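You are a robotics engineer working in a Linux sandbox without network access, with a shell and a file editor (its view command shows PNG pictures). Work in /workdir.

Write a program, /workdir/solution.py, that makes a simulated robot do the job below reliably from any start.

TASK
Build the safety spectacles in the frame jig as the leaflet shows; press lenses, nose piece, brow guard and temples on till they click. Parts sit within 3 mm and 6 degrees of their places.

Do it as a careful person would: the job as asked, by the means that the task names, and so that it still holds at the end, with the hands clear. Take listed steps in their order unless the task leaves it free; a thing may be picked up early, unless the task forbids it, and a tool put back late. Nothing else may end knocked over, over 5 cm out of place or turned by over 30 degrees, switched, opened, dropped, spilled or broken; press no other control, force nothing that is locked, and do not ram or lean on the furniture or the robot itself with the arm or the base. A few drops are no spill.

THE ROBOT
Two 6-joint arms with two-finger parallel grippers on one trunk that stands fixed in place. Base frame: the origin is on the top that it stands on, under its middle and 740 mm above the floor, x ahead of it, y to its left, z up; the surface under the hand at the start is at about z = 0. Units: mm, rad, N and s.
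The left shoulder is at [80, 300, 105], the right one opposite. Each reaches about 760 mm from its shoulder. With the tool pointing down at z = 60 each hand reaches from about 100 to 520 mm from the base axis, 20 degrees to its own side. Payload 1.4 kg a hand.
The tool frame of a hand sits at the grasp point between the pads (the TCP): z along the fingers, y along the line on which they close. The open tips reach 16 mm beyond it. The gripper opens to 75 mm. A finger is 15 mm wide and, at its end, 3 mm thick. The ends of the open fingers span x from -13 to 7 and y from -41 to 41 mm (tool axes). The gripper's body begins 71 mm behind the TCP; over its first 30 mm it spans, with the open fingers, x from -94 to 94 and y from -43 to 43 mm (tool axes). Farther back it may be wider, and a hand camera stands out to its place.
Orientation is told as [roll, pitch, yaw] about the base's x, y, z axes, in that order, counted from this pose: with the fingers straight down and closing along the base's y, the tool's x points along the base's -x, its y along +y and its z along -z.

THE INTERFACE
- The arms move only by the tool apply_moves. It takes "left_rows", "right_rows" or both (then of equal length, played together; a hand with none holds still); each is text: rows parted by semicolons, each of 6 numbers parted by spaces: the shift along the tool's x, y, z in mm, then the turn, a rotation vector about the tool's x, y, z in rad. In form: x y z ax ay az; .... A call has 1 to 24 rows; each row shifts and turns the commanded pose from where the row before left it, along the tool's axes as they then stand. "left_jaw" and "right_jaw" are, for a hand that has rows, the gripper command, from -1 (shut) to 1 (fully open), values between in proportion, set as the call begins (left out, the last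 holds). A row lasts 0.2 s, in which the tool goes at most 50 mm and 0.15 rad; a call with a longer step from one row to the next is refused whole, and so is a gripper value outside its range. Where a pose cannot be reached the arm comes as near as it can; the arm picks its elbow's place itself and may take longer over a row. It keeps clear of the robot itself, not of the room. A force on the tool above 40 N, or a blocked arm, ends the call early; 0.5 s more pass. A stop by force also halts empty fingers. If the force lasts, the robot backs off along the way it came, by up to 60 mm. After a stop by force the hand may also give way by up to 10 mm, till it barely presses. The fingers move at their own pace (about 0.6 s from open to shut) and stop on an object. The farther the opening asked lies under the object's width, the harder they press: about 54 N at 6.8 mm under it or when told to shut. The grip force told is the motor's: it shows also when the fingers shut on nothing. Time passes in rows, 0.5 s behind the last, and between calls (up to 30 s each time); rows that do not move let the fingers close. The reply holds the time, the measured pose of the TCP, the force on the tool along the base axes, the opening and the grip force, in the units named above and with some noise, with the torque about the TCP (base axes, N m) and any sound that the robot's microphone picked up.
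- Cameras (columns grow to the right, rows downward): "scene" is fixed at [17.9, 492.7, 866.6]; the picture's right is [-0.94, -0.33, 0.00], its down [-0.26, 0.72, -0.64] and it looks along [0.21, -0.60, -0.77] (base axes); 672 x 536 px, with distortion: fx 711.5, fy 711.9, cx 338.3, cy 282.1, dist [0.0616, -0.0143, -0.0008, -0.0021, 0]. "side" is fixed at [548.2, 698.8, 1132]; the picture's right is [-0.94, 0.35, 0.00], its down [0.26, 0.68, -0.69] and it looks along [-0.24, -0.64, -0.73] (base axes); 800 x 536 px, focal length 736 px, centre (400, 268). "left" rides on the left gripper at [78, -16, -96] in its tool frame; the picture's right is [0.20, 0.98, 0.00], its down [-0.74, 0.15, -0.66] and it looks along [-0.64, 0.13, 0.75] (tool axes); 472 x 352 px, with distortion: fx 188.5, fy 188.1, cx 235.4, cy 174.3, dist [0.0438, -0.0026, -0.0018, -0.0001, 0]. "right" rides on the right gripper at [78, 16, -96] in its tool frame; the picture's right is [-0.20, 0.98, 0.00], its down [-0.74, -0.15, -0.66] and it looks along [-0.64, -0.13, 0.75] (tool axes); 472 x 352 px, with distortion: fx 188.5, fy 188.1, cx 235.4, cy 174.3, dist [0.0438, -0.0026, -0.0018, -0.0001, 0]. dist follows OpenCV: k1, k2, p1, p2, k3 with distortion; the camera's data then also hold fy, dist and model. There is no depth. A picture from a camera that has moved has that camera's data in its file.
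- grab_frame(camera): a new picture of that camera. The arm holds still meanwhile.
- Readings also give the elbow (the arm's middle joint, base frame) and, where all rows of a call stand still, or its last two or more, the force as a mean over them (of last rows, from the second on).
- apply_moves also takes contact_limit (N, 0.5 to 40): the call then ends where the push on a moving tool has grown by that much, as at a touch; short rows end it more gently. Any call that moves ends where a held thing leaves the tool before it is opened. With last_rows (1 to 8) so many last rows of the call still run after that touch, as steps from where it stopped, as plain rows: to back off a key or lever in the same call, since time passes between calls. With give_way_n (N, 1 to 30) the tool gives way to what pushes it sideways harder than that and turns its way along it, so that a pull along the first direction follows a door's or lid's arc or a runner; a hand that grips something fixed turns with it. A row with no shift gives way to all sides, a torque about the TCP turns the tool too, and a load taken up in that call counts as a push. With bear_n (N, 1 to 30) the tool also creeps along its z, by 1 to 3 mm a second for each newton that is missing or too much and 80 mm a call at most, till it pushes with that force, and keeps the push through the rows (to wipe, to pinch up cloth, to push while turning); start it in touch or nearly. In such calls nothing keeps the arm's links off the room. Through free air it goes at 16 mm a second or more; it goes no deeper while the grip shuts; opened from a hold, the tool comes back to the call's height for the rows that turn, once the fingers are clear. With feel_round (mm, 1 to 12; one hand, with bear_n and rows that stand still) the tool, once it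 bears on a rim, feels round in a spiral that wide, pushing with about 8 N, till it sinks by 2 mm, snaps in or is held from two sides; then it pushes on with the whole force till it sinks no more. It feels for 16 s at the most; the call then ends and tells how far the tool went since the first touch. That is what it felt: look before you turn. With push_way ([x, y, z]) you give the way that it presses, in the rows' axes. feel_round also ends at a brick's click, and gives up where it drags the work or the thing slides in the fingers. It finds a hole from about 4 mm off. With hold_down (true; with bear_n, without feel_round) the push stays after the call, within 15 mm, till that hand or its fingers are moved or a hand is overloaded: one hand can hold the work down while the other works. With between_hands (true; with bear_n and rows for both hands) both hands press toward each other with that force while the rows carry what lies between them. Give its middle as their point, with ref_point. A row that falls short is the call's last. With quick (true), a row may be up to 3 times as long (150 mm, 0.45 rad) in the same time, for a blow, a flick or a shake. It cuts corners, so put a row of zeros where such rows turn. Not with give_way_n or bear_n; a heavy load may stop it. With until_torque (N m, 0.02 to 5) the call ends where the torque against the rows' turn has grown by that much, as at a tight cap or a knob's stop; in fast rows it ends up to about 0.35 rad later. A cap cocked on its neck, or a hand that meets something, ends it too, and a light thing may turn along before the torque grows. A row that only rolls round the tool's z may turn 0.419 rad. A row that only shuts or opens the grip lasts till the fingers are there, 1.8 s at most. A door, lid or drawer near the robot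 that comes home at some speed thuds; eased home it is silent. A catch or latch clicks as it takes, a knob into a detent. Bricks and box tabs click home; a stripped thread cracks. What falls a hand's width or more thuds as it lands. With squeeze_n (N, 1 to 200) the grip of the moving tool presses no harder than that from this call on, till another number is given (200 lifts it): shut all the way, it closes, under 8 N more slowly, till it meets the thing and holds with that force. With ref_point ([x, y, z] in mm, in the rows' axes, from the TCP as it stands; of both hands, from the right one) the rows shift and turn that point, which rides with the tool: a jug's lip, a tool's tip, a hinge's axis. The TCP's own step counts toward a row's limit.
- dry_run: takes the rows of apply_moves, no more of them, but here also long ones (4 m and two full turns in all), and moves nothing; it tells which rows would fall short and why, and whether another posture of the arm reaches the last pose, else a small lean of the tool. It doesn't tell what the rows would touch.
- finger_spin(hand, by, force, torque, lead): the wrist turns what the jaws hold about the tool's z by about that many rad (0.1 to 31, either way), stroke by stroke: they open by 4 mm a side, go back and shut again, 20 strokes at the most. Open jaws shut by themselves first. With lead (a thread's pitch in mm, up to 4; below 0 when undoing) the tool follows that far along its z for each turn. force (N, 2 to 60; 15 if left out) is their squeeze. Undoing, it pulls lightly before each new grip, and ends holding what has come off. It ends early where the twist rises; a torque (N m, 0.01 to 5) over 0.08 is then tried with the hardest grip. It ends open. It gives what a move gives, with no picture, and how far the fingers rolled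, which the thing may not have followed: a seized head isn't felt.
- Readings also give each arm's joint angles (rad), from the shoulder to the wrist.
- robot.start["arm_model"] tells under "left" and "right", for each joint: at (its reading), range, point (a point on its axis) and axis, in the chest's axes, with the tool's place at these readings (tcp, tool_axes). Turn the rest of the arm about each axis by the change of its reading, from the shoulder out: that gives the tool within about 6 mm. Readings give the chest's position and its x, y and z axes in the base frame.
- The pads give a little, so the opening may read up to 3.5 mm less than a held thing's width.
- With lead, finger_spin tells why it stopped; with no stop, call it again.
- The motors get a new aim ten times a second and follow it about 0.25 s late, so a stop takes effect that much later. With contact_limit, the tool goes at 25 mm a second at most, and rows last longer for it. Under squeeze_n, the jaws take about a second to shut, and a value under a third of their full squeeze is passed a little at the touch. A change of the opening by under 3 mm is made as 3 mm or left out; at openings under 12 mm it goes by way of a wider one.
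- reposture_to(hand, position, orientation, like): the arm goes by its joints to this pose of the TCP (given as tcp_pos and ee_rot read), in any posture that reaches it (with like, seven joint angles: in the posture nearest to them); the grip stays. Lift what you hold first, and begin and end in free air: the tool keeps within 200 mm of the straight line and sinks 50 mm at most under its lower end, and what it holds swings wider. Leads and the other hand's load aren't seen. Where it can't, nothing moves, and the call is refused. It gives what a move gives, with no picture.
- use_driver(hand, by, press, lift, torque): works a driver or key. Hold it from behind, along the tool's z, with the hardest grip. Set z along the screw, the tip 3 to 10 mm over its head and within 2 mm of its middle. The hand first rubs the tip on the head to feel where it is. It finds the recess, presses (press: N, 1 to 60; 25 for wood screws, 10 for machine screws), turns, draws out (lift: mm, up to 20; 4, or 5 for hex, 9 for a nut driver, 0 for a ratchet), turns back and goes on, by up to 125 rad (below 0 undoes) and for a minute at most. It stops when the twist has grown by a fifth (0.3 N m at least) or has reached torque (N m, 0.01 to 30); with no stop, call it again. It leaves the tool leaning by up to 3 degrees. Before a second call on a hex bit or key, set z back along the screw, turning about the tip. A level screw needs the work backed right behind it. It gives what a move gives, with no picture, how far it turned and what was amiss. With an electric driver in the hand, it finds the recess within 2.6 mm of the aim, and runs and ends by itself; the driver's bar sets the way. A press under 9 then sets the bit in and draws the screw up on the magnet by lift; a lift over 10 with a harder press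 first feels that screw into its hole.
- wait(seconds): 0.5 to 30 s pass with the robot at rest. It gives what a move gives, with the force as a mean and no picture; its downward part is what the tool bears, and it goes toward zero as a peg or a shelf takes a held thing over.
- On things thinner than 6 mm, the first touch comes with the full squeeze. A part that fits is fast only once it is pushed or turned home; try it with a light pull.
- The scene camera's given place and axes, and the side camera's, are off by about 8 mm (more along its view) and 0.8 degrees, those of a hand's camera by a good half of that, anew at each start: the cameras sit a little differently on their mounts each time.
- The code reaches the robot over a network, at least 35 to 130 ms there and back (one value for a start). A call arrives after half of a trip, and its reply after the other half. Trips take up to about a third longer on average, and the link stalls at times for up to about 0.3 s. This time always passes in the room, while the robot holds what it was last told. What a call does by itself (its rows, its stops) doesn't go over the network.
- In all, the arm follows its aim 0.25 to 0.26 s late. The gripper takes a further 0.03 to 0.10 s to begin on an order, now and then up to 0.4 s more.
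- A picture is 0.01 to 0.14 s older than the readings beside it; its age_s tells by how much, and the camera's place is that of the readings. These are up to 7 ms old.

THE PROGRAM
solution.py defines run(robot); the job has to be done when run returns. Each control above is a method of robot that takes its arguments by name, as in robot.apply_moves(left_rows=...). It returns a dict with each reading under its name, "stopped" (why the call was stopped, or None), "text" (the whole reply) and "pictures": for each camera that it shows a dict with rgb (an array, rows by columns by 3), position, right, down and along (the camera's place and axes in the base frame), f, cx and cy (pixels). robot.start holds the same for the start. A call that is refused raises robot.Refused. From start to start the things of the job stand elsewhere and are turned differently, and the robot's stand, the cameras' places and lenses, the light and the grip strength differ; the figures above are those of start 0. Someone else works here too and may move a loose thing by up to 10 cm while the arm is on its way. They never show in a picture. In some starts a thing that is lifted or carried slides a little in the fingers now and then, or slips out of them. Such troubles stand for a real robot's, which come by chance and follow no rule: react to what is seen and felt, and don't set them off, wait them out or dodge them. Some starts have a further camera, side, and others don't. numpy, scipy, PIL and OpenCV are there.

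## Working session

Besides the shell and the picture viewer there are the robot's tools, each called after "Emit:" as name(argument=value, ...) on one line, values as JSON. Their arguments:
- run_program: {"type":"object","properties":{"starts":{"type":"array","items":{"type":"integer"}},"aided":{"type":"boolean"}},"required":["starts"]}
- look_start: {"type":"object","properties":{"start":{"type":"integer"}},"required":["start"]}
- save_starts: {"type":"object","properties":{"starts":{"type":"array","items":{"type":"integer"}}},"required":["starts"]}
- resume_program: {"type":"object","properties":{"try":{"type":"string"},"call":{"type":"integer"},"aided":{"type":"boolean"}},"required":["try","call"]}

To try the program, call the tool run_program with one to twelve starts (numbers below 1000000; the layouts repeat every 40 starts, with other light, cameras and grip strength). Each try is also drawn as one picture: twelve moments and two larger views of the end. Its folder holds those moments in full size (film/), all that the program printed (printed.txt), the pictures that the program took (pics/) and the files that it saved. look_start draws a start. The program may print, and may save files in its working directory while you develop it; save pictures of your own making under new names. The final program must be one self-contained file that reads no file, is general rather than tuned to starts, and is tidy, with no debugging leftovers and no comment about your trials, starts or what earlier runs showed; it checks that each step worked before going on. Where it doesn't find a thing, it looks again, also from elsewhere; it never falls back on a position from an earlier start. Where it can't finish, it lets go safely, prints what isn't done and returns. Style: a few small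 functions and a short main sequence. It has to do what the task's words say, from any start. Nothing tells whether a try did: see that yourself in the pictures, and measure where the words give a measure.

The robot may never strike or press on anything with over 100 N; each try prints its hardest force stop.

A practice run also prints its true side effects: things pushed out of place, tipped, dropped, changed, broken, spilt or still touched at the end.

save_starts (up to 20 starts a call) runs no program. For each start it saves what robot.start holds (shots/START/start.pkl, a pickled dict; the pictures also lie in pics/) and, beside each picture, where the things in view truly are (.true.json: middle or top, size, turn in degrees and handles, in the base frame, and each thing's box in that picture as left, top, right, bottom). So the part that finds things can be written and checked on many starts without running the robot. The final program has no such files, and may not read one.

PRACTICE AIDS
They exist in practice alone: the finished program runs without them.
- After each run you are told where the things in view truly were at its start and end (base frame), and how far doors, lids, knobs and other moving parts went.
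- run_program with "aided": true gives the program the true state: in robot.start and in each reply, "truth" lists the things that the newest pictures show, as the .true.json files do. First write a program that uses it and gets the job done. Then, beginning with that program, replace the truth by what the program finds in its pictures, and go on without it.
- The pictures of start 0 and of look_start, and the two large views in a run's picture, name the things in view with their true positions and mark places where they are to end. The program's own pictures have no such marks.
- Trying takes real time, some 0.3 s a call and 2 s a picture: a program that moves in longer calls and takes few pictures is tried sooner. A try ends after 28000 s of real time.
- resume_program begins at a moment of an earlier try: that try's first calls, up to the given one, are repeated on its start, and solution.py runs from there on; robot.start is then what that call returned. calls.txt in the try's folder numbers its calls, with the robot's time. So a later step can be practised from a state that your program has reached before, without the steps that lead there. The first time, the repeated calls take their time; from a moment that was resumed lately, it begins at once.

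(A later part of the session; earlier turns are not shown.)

```bash
cd /workdir && cat src/e_bench.py
```

```text
# ---------------------------------------------------------------- parts

# The tool's pose in the part's frame, the part's width there, and by how much the fingers come at it askew.
Grip = namedtuple("Grip", "tool width cost skew", defaults=[np.eye(4)])
ACROSS_X, ACROSS_Y, ACROSS_Z = turn(z=90) @ DOWN, DOWN, turn(x=90) @ DOWN
UPRIGHT, UPSIDE_DOWN = [np.eye(4)], [turn(y=180)]
ROUGH = 20  # the cost of a grip that only serves to move a part
ON_EDGE, ON_SIDE = [turn(x=90), turn(x=-90)], [turn(y=90), turn(y=-90)]


def block(*sides):
    return prism(oblong(*sides[:4]), *sides[4:])


def boxes(solids, place):
    """Each solid's bounding box, as the way into its frame and its half sizes."""
    corners = [np.vstack(solid[0]) for solid in solids]
    return [(inv(place @ shift(*(each.min(0) + each.max(0)) / 2)), np.ptp(each, axis=0) / 2) for each in corners]


def clearance(blocks, centres, radii=0):
    """How far each row of balls stays from the boxes."""
    room = np.full(centres.shape[:-2], np.inf)
    for inward, half in blocks:
        outside = np.abs(carry(inward, centres)) - half
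        distance = norm(np.maximum(outside, 0), axis=-1) + np.minimum(outside.max(-1), 0)
        room = np.minimum(room, (distance - radii).min(-1))
    return room


def on_table(shape, place):
    return shift(z=-carry(place, shape.points)[:, 2].min()) @ place


def pinches(shape, point, facing, width, cost, pitches=range(0, 360, 10)):
    """The grips with the fingertips at a point in which nothing wider comes between the fingers."""
    for pitch, roll in product(pitches, (0, 180)):
        tool = shift(*point) @ facing @ turn(y=pitch) @ turn(z=roll) @ inv(TIPS)
        x, y, z = carry(inv(tool), shape.points).T
        between = (z < 17) & (x < 8) & (x > 0.86 * (z - 16) - 5.5)
        if (np.abs(y[between]) < width / 2 + 0.8).all() and (z > -52).all():
            yield Grip(tool, width, cost)


class Part:
    """A part and its seat in the frame.

    Its feet meet the peg or rim at entry mm over the seat, and it is on once they have sunk from there by sink.
    A low part is then pressed on its crown. spots tell where it may be pinched, turns how it may lie, stages how it
    may be set down to be taken anew, and stand is the board that it waits on.
    """

    def __init__(self, name, shape, seat, entry, sink, spots, turns, stages=(), feet=((0, 0, 0),), crown=None,
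                 stand=(), squeeze=200, clicks=True):
        self.name, self.shape, self.seat, self.entry, self.sink = name, shape, shift(*seat), entry, sink
        self.feet, self.crown, self.stand, self.squeeze, self.clicks = feet, crown, stand, squeeze, clicks
        self.rests, self.stages = ([on_table(shape, each) for each in ways] for ways in (turns, stages))
        self.place, self.lost_at, self.fitted, self.handled, self.misses = None, None, False, False, 0
        self.grips = [grip for spot in spots for grip in pinches(shape, *spot)]

    def middle(self):
        return carry(self.place, self.shape.middle)

    def stands(self):
        """Whether it is still on its board."""
        return bool(self.stand) and not self.handled

    def ways_to_lie(self):
        on_stand = [shift(z=-self.stand[0][0][0][0, 2])] if self.stand else []
        return on_stand if self.stands() else on_stand + self.rests

    def settled(self, place):
        """The nearest pose in which it lies in one of its ways, at its own level if that is plainly another."""
        rests = [flat(place @ inv(rest)) @ rest for rest in self.ways_to_lie()]
        rest = min(rests, key=lambda rest: sum(apart(rest, place)))
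        off = carry(place, self.shape.middle) - carry(rest, self.shape.middle)
        return shift(*off * [1, 1, abs(off[2]) > 5 and not self.stands()]) @ rest


def lens(name, shape, side):
    spots = [((x * side, 0, z), ACROSS_Y, 35.8, x / 20 + z / 4) for x in (5, 8) for z in (2.3, 3)]
    spots += [((x, 0, 3), ACROSS_Z, 6, ROUGH) for x in (-14, 14)]
    feet = [(x * side, -17.8, 0) for x in (-9, 14)]
    stand = [block(-46, 46, -42, 150, -20, -12), block(-11, 11, -11, 11, -12, -1)]
    return Part(name, shape, (35 * side, -2.85, 24.2), 2.4, 0, spots, UPRIGHT + UPSIDE_DOWN, UPRIGHT, feet, 5.6, stand)


def nose_piece():
    spots = [((0, y, z), ACROSS_X, 12, abs(z - 5) / 3 + y / 2) for y in (0, 2, 4) for z in (5, 7)]
    spots += [((x, y, 6), ACROSS_Z, 12, ROUGH + abs(x) / 2) for x, y in ((0, -2), (0, 2), (8, -15), (-8, -15))]
    spots += [((0, -14, z), ACROSS_X, 22.8, ROUGH + 1) for z in (4, 8)]
    for yaw, y in product(range(15, 180, 15), (-6, -1, 4)):
        points = carry(turn(z=-yaw), NOSE.points)
        span = points[np.abs(points[:, 1] - y) < 6, 0]
        middle = carry(turn(z=yaw), ((span.min() + span.max()) / 2, y, 5))
        spots.append((middle, turn(z=yaw) @ ACROSS_X, np.ptp(span), ROUGH + np.ptp(span) / 10, (-30, -15, 0, 15, 30, 180)))
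    turns = UPRIGHT + [turn(x=-90), turn(y=90) @ turn(z=-12), turn(y=-90) @ turn(z=12)]
    return Part("nose piece", NOSE, (0, 6.8, 26.85), 6.15, 2, spots, turns, turns + UPSIDE_DOWN, crown=12, squeeze=16)


def brow_guard():
    spots = [((x, 0, 6), ACROSS_Y, 8, abs(abs(x) - 22) / 10) for x in (-42, -27, -22, 22, 27, 42)]
    spots += [((x, y, 6.4), ACROSS_Z, 12.8, 1) for x in (-8, 0, 8) for y in (-1.5, 1.5)]
    turns = UPRIGHT + UPSIDE_DOWN + ON_EDGE
    return Part("brow guard", GUARD, (0, 21, 26.85), 5.15, 1.5, spots, turns, (), [(-30, 0, 0), (30, 0, 0)], 12.3)


PEG = [block(-46, 46, -40, 40, -8, 0), block(-1.3, 1.3, -3, 3, 0, 12)]


def shield(name, shape, side):
    spots = [((5 * side, y, z), ACROSS_X, 1.6, cost)
             for y, z, cost in ((-2, 26, 0), (-8, 18, 1), (-20, 10, 2), (-27, 7, ROUGH), (0, 36, ROUGH))]
    spots += [((5 * side, -13.6, 5), ACROSS_Y, 41.1, ROUGH + 4), ((4.5 * side, 2, 21), ACROSS_Z, 42, ROUGH),
              ((side, 0, 2.8), ACROSS_Z, 5.6, ROUGH), ((side, 0, 2.8), ACROSS_Y, 11.7, ROUGH)]
    on_collar = turn(y=-90 * side) @ twist(np.eye(4), np.array([0, 0, 0, 0, -0.183, -0.204]) * side)
    return Part(name, shape, (69 * side, 15, 37.5), 20.5, 5, spots, UPRIGHT + [turn(y=90 * side), on_collar],
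                UPRIGHT, stand=PEG, clicks=False)


def temple(name, side):
    spots = [((0, 0, z), facing, width, cost + abs(z - 45) / 20) for z in (30, 45, 60)
             for facing, width, cost in ((ACROSS_X, 4.2, 0), (ACROSS_Y, 12.3 - z / 12.4, 3))]
    spots += [((0, 0, z), ACROSS_Y, width, ROUGH) for z, width in ((7, 11.4), (85, 7.2))]
    spots += [((0, 0, z), ACROSS_X, width, ROUGH) for z, width in ((7, 6.2), (85, 5.6))]
    return Part(name, TEMPLE, (69 * side, 15, 44.5), 13.5, 5, spots, ON_SIDE, stand=PEG)


def all_parts():
    """The parts in the leaflet's order."""
    return [lens("right lens", RIGHT_LENS, 1), lens("left lens", LEFT_LENS, -1), nose_piece(), brow_guard(),
            shield("right shield", RIGHT_SHIELD, 1), shield("left shield", LEFT_SHIELD, -1),
            temple("right temple", 1), temple("left temple", -1)]


# ---------------------------------------------------------------- the bench

# Fixed things around the frame, in its axes.
HINGE = [block(64.5, 73.7, 6.2, 25, 26, 37.5), block(67.7, 70.3, 12.1, 17.9, 37, 58), block(28, 32, 19, 23, 26, 32)]
JIG = [block(-88, 88, -39, 39, 0, 8), block(-78, 78, -29, 29, 8, 26.8), block(-1.6, 1.6, 4, 9.6, 26, 33)]
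JIG_STOPS = [block(31, 45, -34, -25.3, 8, 26.8), block(-45, -31, -34, -25.3, 8, 26.8)]
ROOM = [block(-2000, 2000, -2000, 2000, -100, 0), block(-2000, 2000, 390, 500, 0, 900),
        block(330, 500, -2000, 2000, 0, 900),
        block(-900, -330, -150, 400, 0, 45), block(-900, -330, 185, 400, 0, 280)]
LEAFLET = boxes([block(-260, 260, -2, 330, -200, 0)], shift(y=186) @ turn(x=54))
UNSEEN = [block(105, 600, -200, 200, 0, 135), block(-600, -105, -200, 200, 0, 135)]
UNKNOWN = [block(0, 900, -900, 900, -100, 135), block(520, 900, -900, 900, 0, 280), block(0, 900, -600, -415, 0, 900)]
BASES = [block(22, 98, 198, 402, 0, 12), block(22, 98, 262, 338, 0, 70)]
BASES += mirrored(BASES, 1)
MAST = [block(-30, 70, -50, 50, 0, 110), block(-10, 50, -30, 30, 0, 900)]


def between_bodies(body, other):
    """How far each pose of one arm's balls stays from the other arm's."""
    (centres, radii), ((fixed,), sizes) = body, other
    big = sizes > 10
    balls = norm(centres[:, :, None] - fixed[big], axis=3) - sizes[big]
    points = cKDTree(fixed[~big]).query(centres, distance_upper_bound=120)[0] - 3
    return (np.minimum(balls.min(2), points) - radii).min(1)


class Bench:
    """The two arms and what is known of the things around them."""

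    def __init__(self, robot):
        self.robot, self.right, self.left = robot, Arm(robot, "right"), Arm(robot, "left")
        self.right.other, self.left.other = self.left, self.right
        self.parts = all_parts()
        self.frame = None
        self.unseen = UNSEEN  # where tall things may stand that are not yet found
        self.stands = {}
        self.dice = np.random.default_rng(0)

    def twins(self, part):
        return [twin for twin in self.parts if twin is not part and twin.shape.paint is part.shape.paint]

    def note(self, part, place):
        part.place = place
        if part.stands() and place is not None:
            self.stands[part] = boxes(part.stand, place)

    def blocks(self, without=None):
        if self.frame is None:
            return boxes(MAST + UNKNOWN, np.eye(4))
        blocks = boxes(JIG + ROOM + HINGE + mirrored(HINGE) + self.unseen, self.frame) + boxes(MAST + BASES[::2], np.eye(4))
        blocks += [(inward @ inv(self.frame), half) for inward, half in LEAFLET] + sum(self.stands.values(), [])
        for part in self.parts:
            if part.place is not None and part is not without:
                blocks += boxes(part.shape.solids, part.place)
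        return blocks

    def room(self, arm, angles, opening, without=None, other=None):
        """How far the arm stays from the things, from itself and from the other arm, for rows of joint angles."""
        centres, radii = arm.body(angles, opening, arm.load is not without)
        own = (norm(centres[:, 15:, None] - centres[:, None, :6], axis=3).min(2) - radii[15:]).min(1) - LINK_RADIUS
        other = other or arm.other.body(arm.other.angles(), arm.other.opening())
        return np.min([clearance(self.blocks(without), centres[:, 3:], radii[3:]), own - 6,
                       between_bodies((centres, radii), other)], 0)

    def route(self, arm, goal, opening):
        """Joint angles at the corners of a clear way to the goal."""
        start, dice = arm.angles(), self.dice
        ends, tips = self.room(arm, [start, goal], opening) - 1, arm.chain([start, goal])[0][:, None, :3, 3]
        exits = [arm.ways_out(end) for end in (start, goal)]
        for trial in range(500):
            size = min(trial / 80, 1)
            first, last = (dice.choice(each) for each in exits)
            lift = dice.uniform([-0.2, -1, -0.7, -0.7, 0, 0], [0.2, 0, 0.7, 0.7, 0, 0]) * size
            lead = dice.uniform(0, 1, 6) ** 2 * size * (last - first)
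            bends = np.clip([first + lift + lead * (trial % 2), last + lift - lead * (trial % 3 == 0)],
                            *(arm.limits.T + arm.bias + [[0.04], [-0.04]]))
            corners = [start, first, *bends[:2 * (trial > 8)], last, goal] if trial else [start, goal]
            way = np.vstack([arm.between(a, b, 12) for a, b in zip(corners, corners[1:])])
            need = np.minimum((ends[:, None] + 0.15 * norm(arm.chain(way)[0][:, :3, 3] - tips, axis=2)).min(0), 16)
            if all((self.room(arm, way[k::4], opening) >= need[k::4]).all() for k in (2, 0, 1, 3) if k < len(way)):
                return corners
        raise NoWay(f"no clear way for the {arm.side} arm")

    def travel(self, arm, goal):
        corners, rows = self.route(arm, goal, arm.opening()), []
        for start, end in zip(corners, corners[1:]):
            past = end + arm.drag(end) * np.clip((end - start) / 0.02, -1, 1)
            rows += arm.between(start, past, 32) + [past] if (end != start).any() or not rows else []
        arm.play(rows)
        arm.synced = False

    def open(self, arm, opening):
        """Opens the empty fingers, higher up if they would meet something here."""
        for _ in range(3):
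            if min(self.room(arm, [arm.angles()], each)[0] for each in np.linspace(arm.opening(), opening, 9)) > 6:
                break
            arm.rise(15)
        arm.jaws(opening)

    def parking(self, arm):
        """Joint angles at which an arm is out of the other's way and out of the cameras' view."""
        options = np.array([(swing, 0.1, 1.2, 0.8, np.pi / 2, 0) for swing in (-0.5, -0.25, 0, 0.1)])
        centres, radii = arm.body(options, 75, loaded=False)
        return options[np.argmax(np.minimum(clearance(self.blocks(), centres[:, 7:], radii[7:]), 30))]

    def park(self, arm):
        if np.abs(self.parking(arm) - arm.angles()).max() > 0.1:
            self.travel(arm, self.parking(arm))
```

```bash
cd /workdir && cat src/f_look.py
```

```text
# ---------------------------------------------------------------- looking

def hidden(bench, view, *without):
    """What the robot and the fitted parts cover in a view, but for some parts or an arm's fingers."""
    things = [(part.shape.solids, part.place) for part in bench.parts if part.fitted and part not in without]
    things += [(BASES + MAST * int(view.camera[2, 3] > 600), np.eye(4))]
    balls = []
    for arm in (bench.right, bench.left):
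        things.append((finger_solids(arm.opening()) * (arm not in without) + palm_solids(arm.opening()), arm.tool()))
        things += [(arm.load.shape.solids, arm.tool() @ arm.held)] if arm.load and arm.load not in without else []
        (centres,), radii = arm.body(arm.angles(), 0)
        balls += zip(carry(inv(view.camera), centres[:21]), radii)
    mask = view.mask(things)
    for centre, radius in balls:
        if centre[2] > 3 * radius:
            size = FINE * view.focal[0] * radius / centre[2]
            cv2.circle(mask, view.spots(centre[None])[0].astype(int), int(size), 1, -1)
    return mask


def viewpoints(bench, arm, point, distance, toward=(0, 0, -1), spread=0.35):
    """Clear joint angles from which the hand's camera sees a point over the fingers, in about the direction toward."""
    ray = np.array([-0.3, -0.06 * np.sign(arm.eye[1, 3]), 0.95])
    back = inv(pose(Rotation.align_vectors([ray], [(0, 0, 1)])[0].as_matrix(), arm.eye[:3, 3] + distance * ray))
    along = pose(Rotation.align_vectors([toward], [(0, 0.01, 1)])[0].as_matrix(), point)
    leans = sorted(bench.dice.normal(0, spread, (300, 2)), key=norm)
    angles, room = arm.solve([along @ twist(turn(z=bench.dice.uniform(0, 360)), np.r_[0, 0, 0, lean, 0]) @ back
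                              for lean in leans])
    angles = angles[room > 0.08][:80]
    return angles[bench.room(arm, angles, arm.opening()) > 15] if len(angles) else angles


def look_at(bench, arm, point, distance, toward=(0, 0, -1), spread=0.35, unlike=()):
    """A view of a point from about so far, if possible from elsewhere than the views in unlike."""
    for wider in (1, 1.15, 1.3, 1.6):
        options = viewpoints(bench, arm, point, distance * wider, toward, spread * wider ** 2)
        if len(options):
            costs = norm(options - arm.angles(), axis=1) + np.arange(len(options)) / 8
            for view in unlike:
                costs -= np.minimum(norm((arm.chain(options)[0] @ arm.eye - view.camera)[:, :3, 3], axis=1), 100) / 6
            bench.travel(arm, options[np.argmin(costs)])
            return arm.look()
    raise NoWay("no clear place to look from")


def find_eye(arm):
    """Learns where the camera truly sits from its picture of the open fingers."""
    view, opening = arm.look(), arm.opening()
    view.camera = arm.eye
    palm = view.mask([(palm_solids(opening), np.eye(4))])
    fit = fit_near(Shape(finger_solids(opening), GREY), view, palm, np.eye(4), doubt(6, 0.3), 5)
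    print("eye", arm.side, fmt(fit.place), round(fit.quality, 2), fit.values[-1])  #D
    arm.eye = inv(fit.place) @ arm.eye if fit.quality > 0.7 else arm.eye
    return fit.quality > 0.7


def fixed_views(bench):
    """Views from the fixed cameras, set right by the frame once that is found."""
    for camera in sorted(set(bench.robot.start["pictures"]) - {"left", "right"}):
        picture = bench.robot.grab_frame(camera=camera)["pictures"][camera]
        view = View(picture, camera_pose(picture))
        if bench.frame is not None:
            fit = fit_near(FRAME, view, hidden(bench, view), bench.frame, doubt(15, 0.8), 15)
            view.camera = bench.frame @ inv(fit.place) @ view.camera if fit.quality > 0.7 else view.camera
        yield view


def overviews(bench, near=None):
    """Views of the bench: of a point from the right hand, from the fixed cameras, then of one place after another."""
    views = []
    for _ in range(0 if near is None else 3):
        with suppress(NoWay):
            views.append(look_at(bench, bench.right, near, 210, unlike=views))
            yield views[-1]
    if bench.frame is not None:
        bench.park(bench.right)
    yield from fixed_views(bench)
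    for reach, bearing in product((260, 400, 170), (25, -15, 55, 5, -45, 40)):
        point = np.r_[bench.right.pivots[0, :2], 0] + carry(turn(z=bearing), (reach, 0, 0))
        with suppress(NoWay):
            yield look_at(bench, bench.right, point, 250)


def spot_frame(bench, view):
    fits = spot(view, hidden(bench, view), FRAME, UPRIGHT, lambda point: 100 < point[0] < 480 and abs(point[1]) < 500)
    return fits[0].place if fits and fits[0].quality > 0.6 and fits[0].misfit < 0.12 else None


def find_frame(bench):
    for view in overviews(bench):
        place = spot_frame(bench, view)
        if place is not None:
            bench.frame = flat(place)
            return
    raise Trouble("the frame is not to be seen")


def calibrate(bench, arm, count, distance):
    """Learns the errors of an arm's joint readings from views of the frame; the right arm also fixes its place."""
    seen, used, first = arm.seen, [arm.angles()] + [readings for readings, _ in arm.seen], flat(bench.frame)
    scales = np.r_[[0.04] * 6, 2, 2, 2, [20, 20, 0.05] if arm is bench.right else [0.1, 0.1, 0.001]]

    def adopt(values):
        arm.bias, bench.frame = values[:6], twist(first, np.r_[values[9:11], 0, 0, 0, values[11]])
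        arm.move_base(shift(*(arm.home - arm.tool(arm.zero + arm.bias) - arm.base)[:3, 3] + values[6:9]))

    def misses(shares):
        adopt(shares * scales)
        cameras = arm.chain([readings + arm.bias for readings, _ in seen])[0] @ arm.eye
        steps = gap(cameras @ np.array([local for _, local in seen]) @ shift(z=25), bench.frame @ shift(z=25))
        return np.r_[(steps * [1, 1, 1, 150, 100, 150]).ravel(), shares]

    for attempt in range(count + 8):
        options = viewpoints(bench, arm, carry(bench.frame, (0, 0, 25)), distance + 10 * attempt % 70, spread=0.45)
        if len(options):
            novelty = norm((options[:, None] - used) * [3, 2, 2, 2, 2, 1], axis=2).min(1)
            used.append(options[np.argmax(novelty) if seen else 0])
            bench.travel(arm, used[-1])
            view = arm.look()
            guess = bench.frame if len(seen) > 1 else spot_frame(bench, view)
            fit = fit_near(FRAME, view, hidden(bench, view), bench.frame if guess is None else guess, doubt(15, 5), 6)
            print("cal", fmt(fit.place, bench.frame), round(fit.quality, 2), fit.counts, fit.values[-1].round(2))  #D
            if fit.quality > 0.7 and fit.counts[0] > 150:
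                seen.append((arm.angles() - arm.bias, inv(view.camera) @ fit.place))
                result = least_squares(misses, np.zeros(12), loss="soft_l1").x
                adopt(result * scales)
        if len(seen) >= count:
            print("bias", arm.side, arm.bias * 1e3, arm.base[:3, 3], fmt(bench.frame), np.std(misses(result)[:-12].reshape(-1, 6), 0))  #D
            return
    raise Trouble("the frame is not to be seen from the hand")


def known_things(bench, part, view):
    """What in a view is known not to be a part that is looked for."""
    things = [(other.shape.solids, other.place) for other in bench.parts if other.place is not None and other is not part]
    alike = part.shape is TEMPLE or part.shape.paint is BLACK and not part.handled
    return hidden(bench, view, part) | view.mask(things + [(FRAME.solids, bench.frame)] * alike)


def on_bench(bench, part, point):
    """Whether a point is where a part may be. One that was dropped may have gone farther."""
    x, y, _ = carry(inv(bench.frame), point)
    on_jig = abs(x) < 95 and abs(y) < 45
    return -340 - 100 * part.handled < x < 335 and -290 - 40 * part.handled < y < 210 and not (on_jig and part.stands())


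def spot_part(bench, part, view, kind):
    """Fits of a kind of part to what in a view may be the part."""
    return spot(view, known_things(bench, part, view), kind.shape, kind.ways_to_lie(), partial(on_bench, bench, part))


def sighting(bench, part, view, shunned):
    """Roughly where a view shows a part, away from shunned points, or None. Where it fell, a poor likeness will do."""
    for fit in spot_part(bench, part, view, part):
        middle = carry(fit.place, part.shape.middle)
        fallen = part.lost_at is not None and norm(middle - part.lost_at) < 120
        if ((fit.quality > 0.45 and fit.misfit < 0.13 or fallen and fit.quality > 0.3)
                and all(norm((middle - point)[:2]) > 25 for point in shunned)):
            print("found", bench.robot.n, part.name, middle, round(fit.quality, 2), round(fit.misfit, 3))  #D
            return fit.place
    return None


def search(bench, parts, shunned=()):
    """Finds roughly where parts are."""
    for view in overviews(bench, parts[0].lost_at):
        for part in parts:
            taken = [twin.middle() for twin in bench.twins(part) if twin.place is not None and twin.stands()]
            if part.place is None:
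                bench.note(part, sighting(bench, part, view, [*shunned, *taken]))
        if all(part.place is not None for part in parts):
            return
    raise Trouble("not to be seen: " + ", ".join(part.name for part in parts if part.place is None))


def refit(bench, view, part, place, doubts):
    fit = fit_near(part.shape, view, hidden(bench, view, part), place, doubts, 2.5)
    print("  refit", bench.robot.n, part.name, fit.values[:6] * DEG, round(fit.quality, 2), fit.counts, fit.values[-1].round(2))  #D
    snap(bench, [view], part, fit.place)  #D
    return fit


def same_patch(patch, view, cover, shape):
    """The patch in another view that shows the same thing, in a list that is empty if there is none."""
    eye = patch.view.camera[:3, 3]
    line = eye + np.outer(np.linspace(0, 70, 30) - eye[2], patch.ray / patch.ray[2]) - view.camera[:3, 3]
    options = [(norm(np.cross(line, other.ray), axis=1).min() / shape.size + abs(np.log(other.span / patch.span)) / 10, other)
               for other in patches(view, cover, shape, lambda point: True)]
    return [other for miss, other in sorted(options, key=lambda option: option[0])[:1] if miss < 0.3]


def fit_loose(bench, part, fits):
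    """The fit of a part to the patch of the first of some fits and to a view from elsewhere. It may lean on things."""
    shape, first = part.shape, fits[0].patch
    view = look_at(bench, bench.right, carry(fits[0].place, shape.middle), 150, spread=0.5, unlike=[first.view])
    cover = known_things(bench, part, view)

    def fitted(guess, doubts):
        middle, back = shift(*carry(guess, shape.middle)), shift(*-carry(guess, shape.middle)) @ guess
        sights = sights_of(shape, first.view, first.hidden, lambda values: twist(middle, values) @ back)
        sights += sights_of(shape, view, cover, lambda values: twist(twist(middle, values), values[6:]) @ back)
        return Fit(sights, np.r_[doubts, doubt(1, 0.5)], (6, 4, 3, 2, 2))

    pair = [first] + same_patch(first, view, cover, shape)
    guesses = [lay(shape, rest, pair, bench.dice)[0][1] for rest in part.ways_to_lie()]
    leaning = [fitted(guess, doubt(8, 20)) for guess in guesses + [fit.place for fit in fits[:2]]]
    leaning = sorted(leaning, key=lambda fit: -fit.score * (carry(fit.place, shape.points)[:, 2].min() > -4))
    lying = [fitted(part.settled(fit.place), doubt([8, 8, 2], [1, 1, 15])) for fit in leaning[:2] + fits[:1]]
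    fit = max(lying + leaning[:1], key=lambda fit: fit.score * (1.15 if fit in lying else 1))
    print("  loose", bench.robot.n, part.name, len(pair), carry(fit.place, part.shape.middle), fit.place[2, :3], fit.qualities, [round(f.score) for f in lying], [round(f.score) for f in leaning])  #D
    snap(bench, [first.view, view], part, fit.place)  #D
    return fit


def close_look(bench, part, kind, view):
    """The fit of a kind of part to a view of where the part should be, or None."""
    def way(fit):
        return norm(carry(fit.place, kind.shape.middle) - part.middle())

    reach = 130 if not part.stands() else 90 if part.shape is TEMPLE else 35
    fits = [fit for fit in spot_part(bench, part, view, kind) if way(fit) < reach]
    print("locate", bench.robot.n, kind.name, " ".join(f"{f.quality:.2f}/{f.misfit:.3f}/{f.counts[0]}" for f in fits))  #D
    if part.stands():
        fit = max((refit(bench, view, kind, kind.settled(guess), doubt([5, 5, 1.5], [1, 1, 5]))
                   for guess in [fit.place for fit in fits[:1]] + [part.place]), key=lambda fit: fit.score)
    elif fits:
        fit = fit_loose(bench, kind, fits)
    else:
        return None
    return fit if fit.share > 0.55 else None


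def socket_down(bench, part):
    """The nose piece's pose with its two like faces told apart: the lower one has the dark socket."""
    normal = part.place[:3, 2] * np.sign(part.place[:3, 2] @ (bench.right.pivots[0] + 900 * UP - part.middle()))
    views = []
    for _ in range(4):
        views.append(look_at(bench, bench.right, part.middle(), 140, -UP - normal, 0.25, views))
        place = refit(bench, views[-1], part, part.place, doubt(2, 2)).place
        camera = carry(inv(place), views[-1].camera[:3, 3]) - 6 * UP
        if abs(camera[2]) > 0.4 * norm(camera):
            face = carry(place, list(product((-4.2, 0, 4.2), (-1.5, 0, 1.5), [12 * (camera[2] > 0)])))
            rim, middle, other_rim = views[-1].colours(views[-1].project(face).reshape(3, 3, 2))[..., 1].mean(1)
            print("  socket", bench.robot.n, camera / norm(camera), rim, middle, other_rim)  #D
            flipped = (middle < 0.75 * min(rim, other_rim)) == (camera[2] > 0)
            return part.place @ shift(z=12) @ turn(y=180) if flipped else part.place
    return part.place


def best_way_to_see(part):
    """From above, and at a tall part that stands upright also from the side."""
    side = part.place[:3, 0] * np.sign(part.place[1, 0] + part.place[0, 0] / 3)
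    return -UP - 0.7 * side * (not part.crown and part.place[2, 2] > 0.9)


def locate(bench, part):
    """Finds from close by just how a part lies; where it is not, searches again."""
    shunned, views = [], []
    for _ in range(12):
        if part.place is None:
            search(bench, [part], shunned)
        try:
            views.append(look_at(bench, bench.right, part.middle(), 150, best_way_to_see(part), unlike=views))
        except NoWay:
            shunned, views, part.place = shunned + [part.middle()], [], None
            continue
        kinds = [part] + [twin for twin in bench.twins(part)
                          if twin.shape is not part.shape and not (twin.handled or part.handled)]
        fits = {kind: close_look(bench, part, kind, views[-1]) for kind in kinds}
        kind = max(kinds, key=lambda kind: fits[kind].score if fits[kind] else 0)
        if kind is not part:
            part.place, views = kind.place, []
        if fits[kind]:
            bench.note(kind, fits[kind].place)
            if kind is part:
                return
        elif len(views) > 2 and part.stands():
            part.handled, views = True, []
        elif len(views) > 1 and not part.stands():
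            shunned, views, part.place = shunned + [part.middle()], [], None
    raise Trouble(f"the {part.name} is not to be seen from close by")


FIRM, IN_HAND, SLID = doubt(0.6, 0.5), doubt([2, 0.7, 2], [0.7, 2, 0.7]), doubt([6, 0.7, 6], [0.7, 15, 0.7])


def slid(held, step):
    """The pose in the tool of a part that has slid about the fingertips."""
    return twist(TIPS, step) @ inv(TIPS) @ held


def sight_frame(bench, view):
    """Notes how the frame, with the parts that are fast on it, lies as the right hand has it before it."""
    guess, fast = flat(bench.frame), [part for part in bench.parts if part.fitted and part.crown]
    sights = [Sight(FRAME, view, hidden(bench, view) | view.mask([(JIG_STOPS, guess)]), partial(twist, guess))]

    def where(k, values):
        return twist(guess, values) @ shift(*values[6 + 2 * k:8 + 2 * k]) @ fast[k].seat

    for k, part in enumerate(fast):
        cover = hidden(bench, view, *bench.parts[:max(bench.parts.index(part) + 1, 2)])
        sights.append(Sight(part.shape.faces[0][-1], view, cover, partial(where, k)))
    doubts = np.r_[doubt([3, 3, 1.5], [0.5, 0.5, 1]), [0.5] * 2 * len(fast)]
    fit = Fit(sights, doubts, (7, 5, 3, 2, 2))
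    fit = fit if fit.share > 0.75 else max(fit, best_fit(sights, doubts, around(3)[1:]), key=lambda fit: fit.score)
    print("  frame", bench.robot.n, fmt(fit.place), round(fit.share, 2), fit.qualities, fit.counts, fit.values[6:6 + 2 * len(fast)])  #D
    if max(fit.share, fit.quality - 0.2) < 0.45:
        snap(bench, [view], None, bench.frame, "lost")  #D
        raise Trouble("the frame is not in its place")
    bench.frame = fit.place
    for part in bench.parts:
        part.place = bench.frame @ part.seat if part.fitted else part.place


def seen_home(bench, part):
    """Whether a look from one place or another, over the frame's middle, shows a part in its seat."""
    views, outward = [], bench.frame[:3, 0] * np.sign(part.seat[0, 3])
    for _ in range(4):
        views.append(look_at(bench, bench.right, part.middle(), 160, 0.8 * outward - UP, unlike=views))
        sight_frame(bench, views[-1])
        fit = refit(bench, views[-1], part, part.place, doubt([1, 1, 2], 1.5))
        if (fit.qualities > (0.5, 0.6)).any() and fit.counts.sum() > 40 and apart(fit.place, part.place)[0] < 4:
            return True
    return False


def sight_load(bench, view, touching=False):
    """Notes how the part sits in the right hand. Its touch on the peg or rim tells the depth that a picture doesn't."""
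    part, held, tool = bench.right.load, bench.right.held, bench.right.tool()
    sights = sights_of(part.shape, view, hidden(bench, view, part), lambda values: tool @ slid(held, values))

    def felt(values):
        feet = carry(inv(bench.frame @ part.seat) @ sights[0].where(values), part.feet)
        return (feet[:, 2].min() - part.entry) / 0.3 * touching

    fit = Fit(sights, FIRM * ([4, 1, 4, 1, 1, 1] if touching else 1), (2, 2, 2), felt=felt)
    for doubts, tilts, gain in ((IN_HAND, [0], 1.2), (SLID, (-0.25, 0, 0.25), 1.8)):
        if fit.qualities[-1] < 0.7:
            starts = [(x, 0, z, 0, tilt, 0) for x, z, tilt in product((-4, 0, 4), (-2, 2), tilts)]
            moved = best_fit(sights, doubts, starts, felt=felt)
            print("   moved?", moved.values[:6] * DEG, moved.qualities, moved.counts, round(moved.score / (fit.score + 1), 2))  #D
            fit = moved if moved.score > gain * fit.score and moved.share > 0.55 else fit
    bench.right.held = slid(held, fit.values)
    print("  load", bench.robot.n, "touch" * bool(touching), fit.values[:6] * DEG, fit.qualities, fit.counts, fit.values[6:], "off", fmt(fit.place, bench.frame @ part.seat))  #D
    snap(bench, [view], part, fit.place, "touch" * bool(touching))  #D


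def feel_eye(bench):
    """Learns how far the right fingertips are from their camera by touching the frame's brow with them."""
    arm, brow = bench.right, shift(47, 20, FRAME_TOP) @ turn(z=90) @ DOWN
    arm.jaws(0)
    bench.travel(arm, arm.hover(bench.frame @ brow @ inv(TIPS), TIPS, 20))
    arm.nudge(arm.hover(bench.frame @ brow @ inv(TIPS), TIPS, 12))
    sight_frame(bench, arm.look())
    arm.line_up(TIPS, bench.frame @ brow, 1)
    found = arm.feel(TIPS, FRAME_TOP + 3, FRAME_TOP - 9)
    sight_frame(bench, arm.look())
    local = inv(bench.frame) @ arm.tool()
    arm.rise(40)
    bench.open(arm, 75)
    if not found:
        raise Trouble("the frame is not to be felt")
    ray = (TIPS - arm.eye)[:3, 3]
    arm.eye = shift(*ray * ((local @ lowest_tip(local))[2, 3] - FRAME_TOP) / (local[2, :3] @ ray)) @ arm.eye
    print("felt eye", fmt(local @ TIPS)[:3], local[2, :3])  #D


def sight_hands(bench, part, giver, mm, degrees):
    """Learns from both hands' cameras how a part sits in the giver's hand and how the hands stand to each other."""
    right, left, held = bench.right, bench.left, giver.held
    views, tools = {arm: arm.look() for arm in (right, left)}, {arm: arm.tool() for arm in (right, left)}
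    tips = tools[left] @ TIPS

    def error(values):
        return twist(tips, values[6:]) @ inv(tips)

    def seen(owner, looker, local):
        """Where the camera of one hand, taken to be where it is read, sees what rides with either hand."""
        def where(values):
            moves = {right: np.eye(4), left: error(values)}
            return inv(moves[looker]) @ moves[owner] @ tools[owner] @ local(values)
        return where

    sights = [sight for arm, view in views.items() for sight in
              sights_of(part.shape, view, hidden(bench, view, part), seen(giver, arm, partial(slid, held)))]
    sights += [Sight(Shape(finger_solids(arm.opening()), GREY, 2.5), views[other], hidden(bench, views[other], arm),
                     seen(arm, other, lambda values: np.eye(4))) for arm, other in ((right, left), (left, right))]
    fit = best_fit(sights, np.r_[IN_HAND, doubt(mm, degrees)], [np.r_[0, 0, 0, 0, 0, 0, step] for step in around(mm)])
    print("  hands", bench.robot.n, "slid", fit.values[:6] * DEG, "left", fit.values[6:12] * DEG, fit.qualities, fit.counts)  #D
    if fit.qualities[:-2].max() < 0.5 or fit.qualities[-2:].max() < 0.5:
        raise Trouble(f"the {part.name} is not as expected in the hand")
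    giver.held = slid(held, fit.values)
    left.move_base(error(fit.values))
    views[left].camera = error(fit.values) @ views[left].camera  #D
    snap(bench, views.values(), part, giver.tool() @ giver.held, "hands")  #D
```

```bash
cd /workdir && sed -n 1,290p src/g_job.py
```

```text
# ---------------------------------------------------------------- taking parts

def usable(bench, arm, part, place, grips, lift, slack):
    """The cost of each grip in which the arm can hold the part at a place and lift it; inf where it can't."""
    costs, widths = np.full(len(grips), np.inf), np.array([grip.width for grip in grips])
    tools = place @ np.array([grip.tool @ grip.skew for grip in grips]).reshape(-1, 4, 4)
    steep = np.flatnonzero(tools[:, 2, 2] < -0.3)
    if len(steep):
        (low, spare), (high, high_spare) = arm.solve(tools[steep]), arm.solve(shift(z=lift) @ tools[steep])
        spare = np.minimum(spare, high_spare)
        for width in set(widths[steep][spare > 0.05]):
            alike = (widths[steep] == width) & (spare > 0.05)
            way = np.linspace(low[alike], high[alike], 3).reshape(-1, 6)
            clear = bench.room(arm, way, width + slack, part).reshape(3, -1).min(0)
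            costs[steep[alike]] = np.where(clear > 0.5, 0.1 / spare[alike] + 5 / clear, np.inf)
    return costs + [grip.cost for grip in grips] + 5 * np.arccos(np.clip(-tools[:, 2, 2], -1, 1))


def seat_costs(bench, part, grips):
    place = bench.frame @ part.seat @ shift(z=min(part.entry, 2))
    costs = usable(bench, bench.right, part, place, grips, part.entry + 14, 4)
    return np.where([grip.cost < ROUGH for grip in grips], costs, np.inf)


def table_costs(bench, part, place, grips):
    return usable(bench, bench.right, part, place, grips, 25, 10)


def widest(bench, arm, angles, width, part):
    """The widest opening about a part that the things around leave room for."""
    return width + next((slack for slack in (40, 28, 18, 12) if bench.room(arm, [angles], width + slack, part)[0] > 3), 8)


def close_on(arm, part, place, grip):
    held = inv(arm.tool()) @ place
    arm.jaws(0, part.squeeze)
    print("  closed", arm.robot.n, arm.side, arm.opening(), "miss", fmt(inv(held), grip.tool))  #D
    if not 0.4 * grip.width < arm.opening() < grip.width + 3:
        arm.jaws(grip.width + 14)
        arm.glide(arm.tool() @ shift(z=-25))
        raise Trouble(f"the fingers missed the {part.name}")
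    squared = slid(held, -gap(held @ grip.tool @ TIPS, TIPS) * [0, 1, 0, 1, 0, 1])
    arm.load, arm.grip, arm.held = part, Grip(grip.tool, arm.opening(), grip.cost), squared


def look_again(bench, part, depth):
    """Corrects a part's place from where the right hand is; its height is known within depth."""
    fit = refit(bench, bench.right.look(), part, part.place, doubt([3, 3, depth], [0.7, 0.7, 2]))
    if fit.quality < 0.3 or apart(fit.place, part.place)[0] > 10:
        raise Trouble(f"the {part.name} is not where it was")
    part.place = fit.place


def feel_top(arm, part, tool):
    """Corrects the height of a flat part by touching its top with the shut fingertips."""
    top, tip, opening = carry(part.place, UP * part.crown / 2) + UP * part.crown / 2, lowest_tip(tool), arm.opening()
    arm.jaws(0)
    arm.glide(arm.tool(arm.hover(shift(*top - (tool @ tip)[:3, 3]) @ tool, tip, 8)))
    found = arm.feel(tip, top[2] + 1, top[2] - 8)
    rise = arm.level(tip) + FLEX - top[2]
    print("  top", arm.robot.n, found, round(rise, 2))  #D
    arm.land(tip, top[2] + rise + 10)
    arm.jaws(opening)
    if not found:
        raise Trouble(f"the {part.name} is not to be felt")
    part.place = shift(z=rise) @ part.place


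def pick(bench, part, grip):
    """Takes a part up from where it lies. At a tall one that has fallen, the fingertips go down to the table."""
    arm, tool, part.misses = bench.right, grip.tool @ grip.skew, part.misses + 1
    flat_top = part.shape.high[2] < 8 or part.shape is NOSE and abs(part.place[2, 2]) > 0.98
    print("  pick", part.name, (tool @ TIPS)[:3, 3], "z", (part.place @ tool)[:3, 2], "y", (part.place @ tool)[:3, 1], round(grip.width, 1))  #D
    bench.open(arm, widest(bench, arm, arm.reach(part.place @ tool), grip.width, part))
    bench.travel(arm, arm.hover(part.place @ tool, TIPS, 25))
    look_again(bench, part, 1)
    if flat_top:
        feel_top(arm, part, part.place @ tool)
    arm.nudge(arm.hover(part.place @ tool, TIPS, 11))
    look_again(bench, part, 0.1 if flat_top else 1)
    tips = part.place @ tool @ TIPS
    arm.line_up(TIPS, tips, 0.7)
    if not part.crown and tips[2, 3] < carry(part.place, part.shape.points)[:, 2].min() + 7:
        arm.feel(TIPS, tips[2, 3], tips[2, 3] - 1.5)
    else:
        arm.settle(TIPS, tips[2, 3])
    place, part.handled = part.place, True
    close_on(arm, part, place, grip)
    part.place, part.misses = None, 0
    arm.rise(25)


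def let_go(bench, arm):
    part, arm.load = arm.load, None
    arm.jaws(widest(bench, arm, arm.angles(), arm.opening(), part))


def put_down(bench, arm, place):
    part = arm.load
    bench.travel(arm, arm.reach(shift(z=25) @ place @ inv(arm.held)))
    arm.glide(arm.tool(arm.hover(place @ inv(arm.held), arm.held, 8)))
    arm.feel(arm.held, place[2, 3], place[2, 3] - 10)
    part.place = part.settled(arm.tool() @ arm.held)
    let_go(bench, arm)
    arm.rise(25)


def free_places(bench, arm, part, rest):
    """Poses of a part, in a rest, on free table before an arm."""
    base, dice = np.r_[arm.pivots[0, :2], 0], bench.dice
    blocks = [box for box in bench.blocks(part) if box[1][:2].min() < 1000]
    for _ in range(300):
        point = base + carry(turn(z=dice.uniform(-50, 75) * -np.sign(base[1])), (dice.uniform(200, 400), 0, 0))
        place = shift(*point) @ turn(z=dice.uniform(0, 360)) @ rest
        if clearance(blocks, carry(place, part.shape.points[::10])) > 30:
            yield place


def set_aside(bench, arm):
    """Sets a hand's load down on free table, with the fingers over it."""
    part, grip = arm.load, arm.grip._replace(tool=inv(arm.held))
    rest = DOWN @ arm.held
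    rest = shift(z=-min(carry(rest, part.shape.points)[:, 2].min(), -18)) @ rest
    for place in free_places(bench, arm, part, rest):
        if usable(bench, arm, part, place, [grip], 25, 10)[0] < np.inf:
            return put_down(bench, arm, place)
    raise Trouble(f"no room to set the {part.name} down")


def leaning(grip, rest):
    """A rest, leaning a little if the fingers then come more from above, so that a part drops into it; or None."""
    tool = rest @ grip.tool
    pitch = np.degrees(np.arctan2(tool[2, 0], -tool[2, 2]))
    lean = np.sign(pitch) * np.clip(abs(pitch) - 25, 0, 30 if rest[2, 2] > 0.9 else 16)
    if abs(pitch - lean) < (36 if rest[2, 2] > 0.9 else 46) and abs(tool[2, 1]) < 0.3:
        return twist(rest, np.r_[0, 0, 0, -np.radians(lean) * tool[:3, 1]])
    return None


def stages(part, wanted):
    """The rests in which a part may be set down, each with the grips that lead on from there to a wanted one."""
    for rest in part.stages:
        yield rest, wanted
        wanted = wanted + [grip for grip in part.grips if leaning(grip, rest) is not None]


def spare_place(bench, part, grip, rest, wanted):
    """A pose on free table where the right hand can let the part drop into a rest for a wanted grip, or None."""
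    options, lean = [], leaning(grip, rest)
    for place in free_places(bench, bench.right, part, rest) if lean is not None else ():
        release = on_table(part.shape, place @ inv(rest) @ lean)
        cost = table_costs(bench, part, shift(z=1) @ release, [grip])[0]
        cost += 2 * table_costs(bench, part, place, wanted).min() if cost < np.inf else 0
        options += [(cost, release)] if cost < np.inf else []
        if len(options) > 4:
            break
    return min(options, key=lambda option: option[0])[1] if options else None


MEETING = np.array([270, -60, 150])


def between_hands(held, width, grips):
    """How far a hand that takes a part in each of the grips stays from the hand that holds it."""
    points, radii = hand_balls(width + 12)
    giving = points[None], radii
    tools = held @ np.array([grip.tool for grip in grips])
    room = np.zeros(len(grips))
    for each in {grip.width for grip in grips}:
        alike, (points, radii) = np.array([grip.width == each for grip in grips]), hand_balls(each + 24)
        room[alike] = np.min([between_bodies((carry(tools[alike] @ shift(z=-back), points), radii), giving)
                              for back in (0, 20)], 0)
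    return room


def meeting(bench, part, giver, held, width, grip):
    """The giver's joint angles at which the other hand can best take the part in a grip, or None."""
    taker, dice = giver.other, bench.dice
    places = np.array([pose(axes, MEETING + dice.uniform([-30, -20, -20], [50, 80, 40]))
                       for axes in Rotation.random(4000, random_state=dice).as_matrix()])
    for arm, tool in ((giver, inv(held)), (taker, grip.tool)):
        places = places[(places @ tool)[:, :3, 2] @ np.r_[(MEETING - arm.pivots[0])[:2] / 500, -0.7] > 0.3]
    if len(places):
        (giving, a), (taking, b) = giver.solve(places @ inv(held)), taker.solve(places @ grip.tool)
        waiting, c = taker.solve(places @ grip.tool @ shift(z=-35))
        spare = np.min([a, b, c, giver.solve(places @ inv(held) @ shift(z=-35))[1]], 0)
        for k in [k for k in np.argsort(-spare) if spare[k] > 0.15][:30]:
            bare = giver.body(giving[k], width + 12, loaded=False)
            if (bench.room(taker, [taking[k], waiting[k]], grip.width + 24, part, bare).min() > 3
                    and bench.room(giver, [giving[k]], width, part, taker.body(bench.parking(taker), 0, False))[0] > 10):
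                return giving[k]
    return None


def next_grip(bench, part, giver, given, wanted, need):
    """A grip, so many mm clear of the given one, in which the other hand can take over on the way to a wanted grip."""
    grips = wanted if giver is bench.left else part.grips[::len(part.grips) // 600 + 1]
    rooms = between_hands(inv(given.tool), given.width, grips)
    costs = [grip.cost + 40 / room + bench.dice.uniform(0, 2) if room > need else np.inf
             for grip, room in zip(grips, rooms)]
    for grip in [grips[k] for k in np.argsort(costs) if costs[k] < np.inf][:4 if need > 3 and grips is wanted else 40]:
        if ((grips is wanted or next_grip(bench, part, bench.left, grip, wanted, 8))
                and meeting(bench, part, giver, inv(given.tool), given.width, grip) is not None):
            return grip
    return None


def hand_over(bench, part, giver, wanted):
    taker = giver.other
    grip = next_grip(bench, part, giver, giver.grip._replace(tool=inv(giver.held)), wanted, 3)
    angles = meeting(bench, part, giver, giver.held, giver.opening(), grip) if grip else None
    if angles is None:
        raise Trouble(f"no way to pass the {part.name} from hand to hand")
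    print("  pass", taker.side, (grip.tool @ TIPS)[:3, 3], "z", grip.tool[:3, 2], "x", grip.tool[:3, 0], between_hands(giver.held, giver.opening(), [grip]))  #D
    bench.travel(giver, angles)
    bench.open(taker, grip.width + 24)
    bench.travel(taker, taker.reach(giver.tool() @ giver.held @ grip.tool @ shift(z=-35)))
    for back, mm in ((14, 6), (0, 2), (0, 1.5)):
        sight_hands(bench, part, giver, mm, mm / 4)
        taker.glide(giver.tool() @ giver.held @ grip.tool @ shift(z=-back), 5)
    close_on(taker, part, giver.tool() @ giver.held, grip)
    let_go(bench, giver)
    giver.glide(giver.tool() @ shift(z=-35))
    bench.park(giver)


def table_turn(bench, part, grip, wanted):
    """Where the part could be set down from a grip to be taken anew, or None."""
    places = (spare_place(bench, part, grip, rest, onward) for rest, onward in stages(part, wanted))
    return next((place for place in places if place is not None), None)


def askew(grips, place):
    """The steeper of some grips, with the hand turned a little one way or another: the fingers square the part."""
    skews = [TIPS @ turn(x=lean, z=spin) @ inv(TIPS) for lean, spin in product((-14, 0, 14), (-16, 0, 16)) if lean or spin]
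    return [grip._replace(skew=skew) for grip in grips if (place @ grip.tool)[2, 2] < -0.8 for skew in skews]


def ranked(bench, part, grips, costs):
    """The usable grips, best first. After picks that failed, chance has a say."""
    costs = costs + bench.dice.uniform(0, 1.5 * part.misses, len(costs))
    return [grips[k] for k in np.argsort(costs) if costs[k] < np.inf]


def first_grip(bench, part, at_seat, wanted):
    """The best grip on the part as it lies: one that suits its seat, else one that leads on to a wanted grip."""
    costs = table_costs(bench, part, part.place, part.grips)
    print(part.name, "grips", np.isfinite(at_seat).sum(), np.isfinite(costs).sum(), "best", (costs / 2 + at_seat).min(), at_seat.min())  #D
    for grip in ranked(bench, part, part.grips, costs / 2 + at_seat):
        return grip
    for grips in (part.grips, askew(part.grips, part.place)):
        grips = ranked(bench, part, grips, table_costs(bench, part, part.place, grips))
        for rest, onward in stages(part, wanted):
            able = [grip for grip in grips if leaning(grip, rest) is not None]
            for grip in sorted(able, key=lambda grip: (leaning(grip, rest) @ grip.tool)[2, 2] > -0.8)[:8]:
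                if spare_place(bench, part, grip, rest, onward) is not None:
                    return grip
        for grip in grips[:12]:
            if next_grip(bench, part, bench.right, grip, wanted, 8):
                return grip
    raise Trouble(f"no way to grip the {part.name}")


def fell_in(bench, part):
    """Whether a part that was dropped lies on its seat. Only a temple has to be gripped to be pressed home."""
    mm, degrees = apart(part.place, bench.frame @ part.seat @ shift(z=2 * part.clicks))
    return part.lost_at is not None and part.shape is not TEMPLE and mm < 3 and degrees < 9


def fetch(bench, part):
    """Gets the part into the right hand in a grip that suits its seat, unless it lies there. Returns such a grip."""
    right, at_seat = bench.right, seat_costs(bench, part, part.grips)
    wanted = [grip._replace(cost=cost) for grip, cost in zip(part.grips, at_seat) if cost < at_seat.min() + 2]
    for _ in range(10 * bool(wanted)):
        if bench.left.load:
            hand_over(bench, part, bench.left, wanted)
        elif not right.load:
            locate(bench, part)
            part.place = socket_down(bench, part) if part.shape is NOSE else part.place
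            seated, part.lost_at = fell_in(bench, part), None
            if seated:
                return part.grips[np.argmin(at_seat)]
            pick(bench, part, first_grip(bench, part, at_seat, wanted))
        elif seat_costs(bench, part, [right.grip])[0] < np.inf:
            return right.grip
        elif (place := table_turn(bench, part, right.grip._replace(tool=inv(right.held)), wanted)) is not None:
            put_down(bench, right, place)
        else:
```

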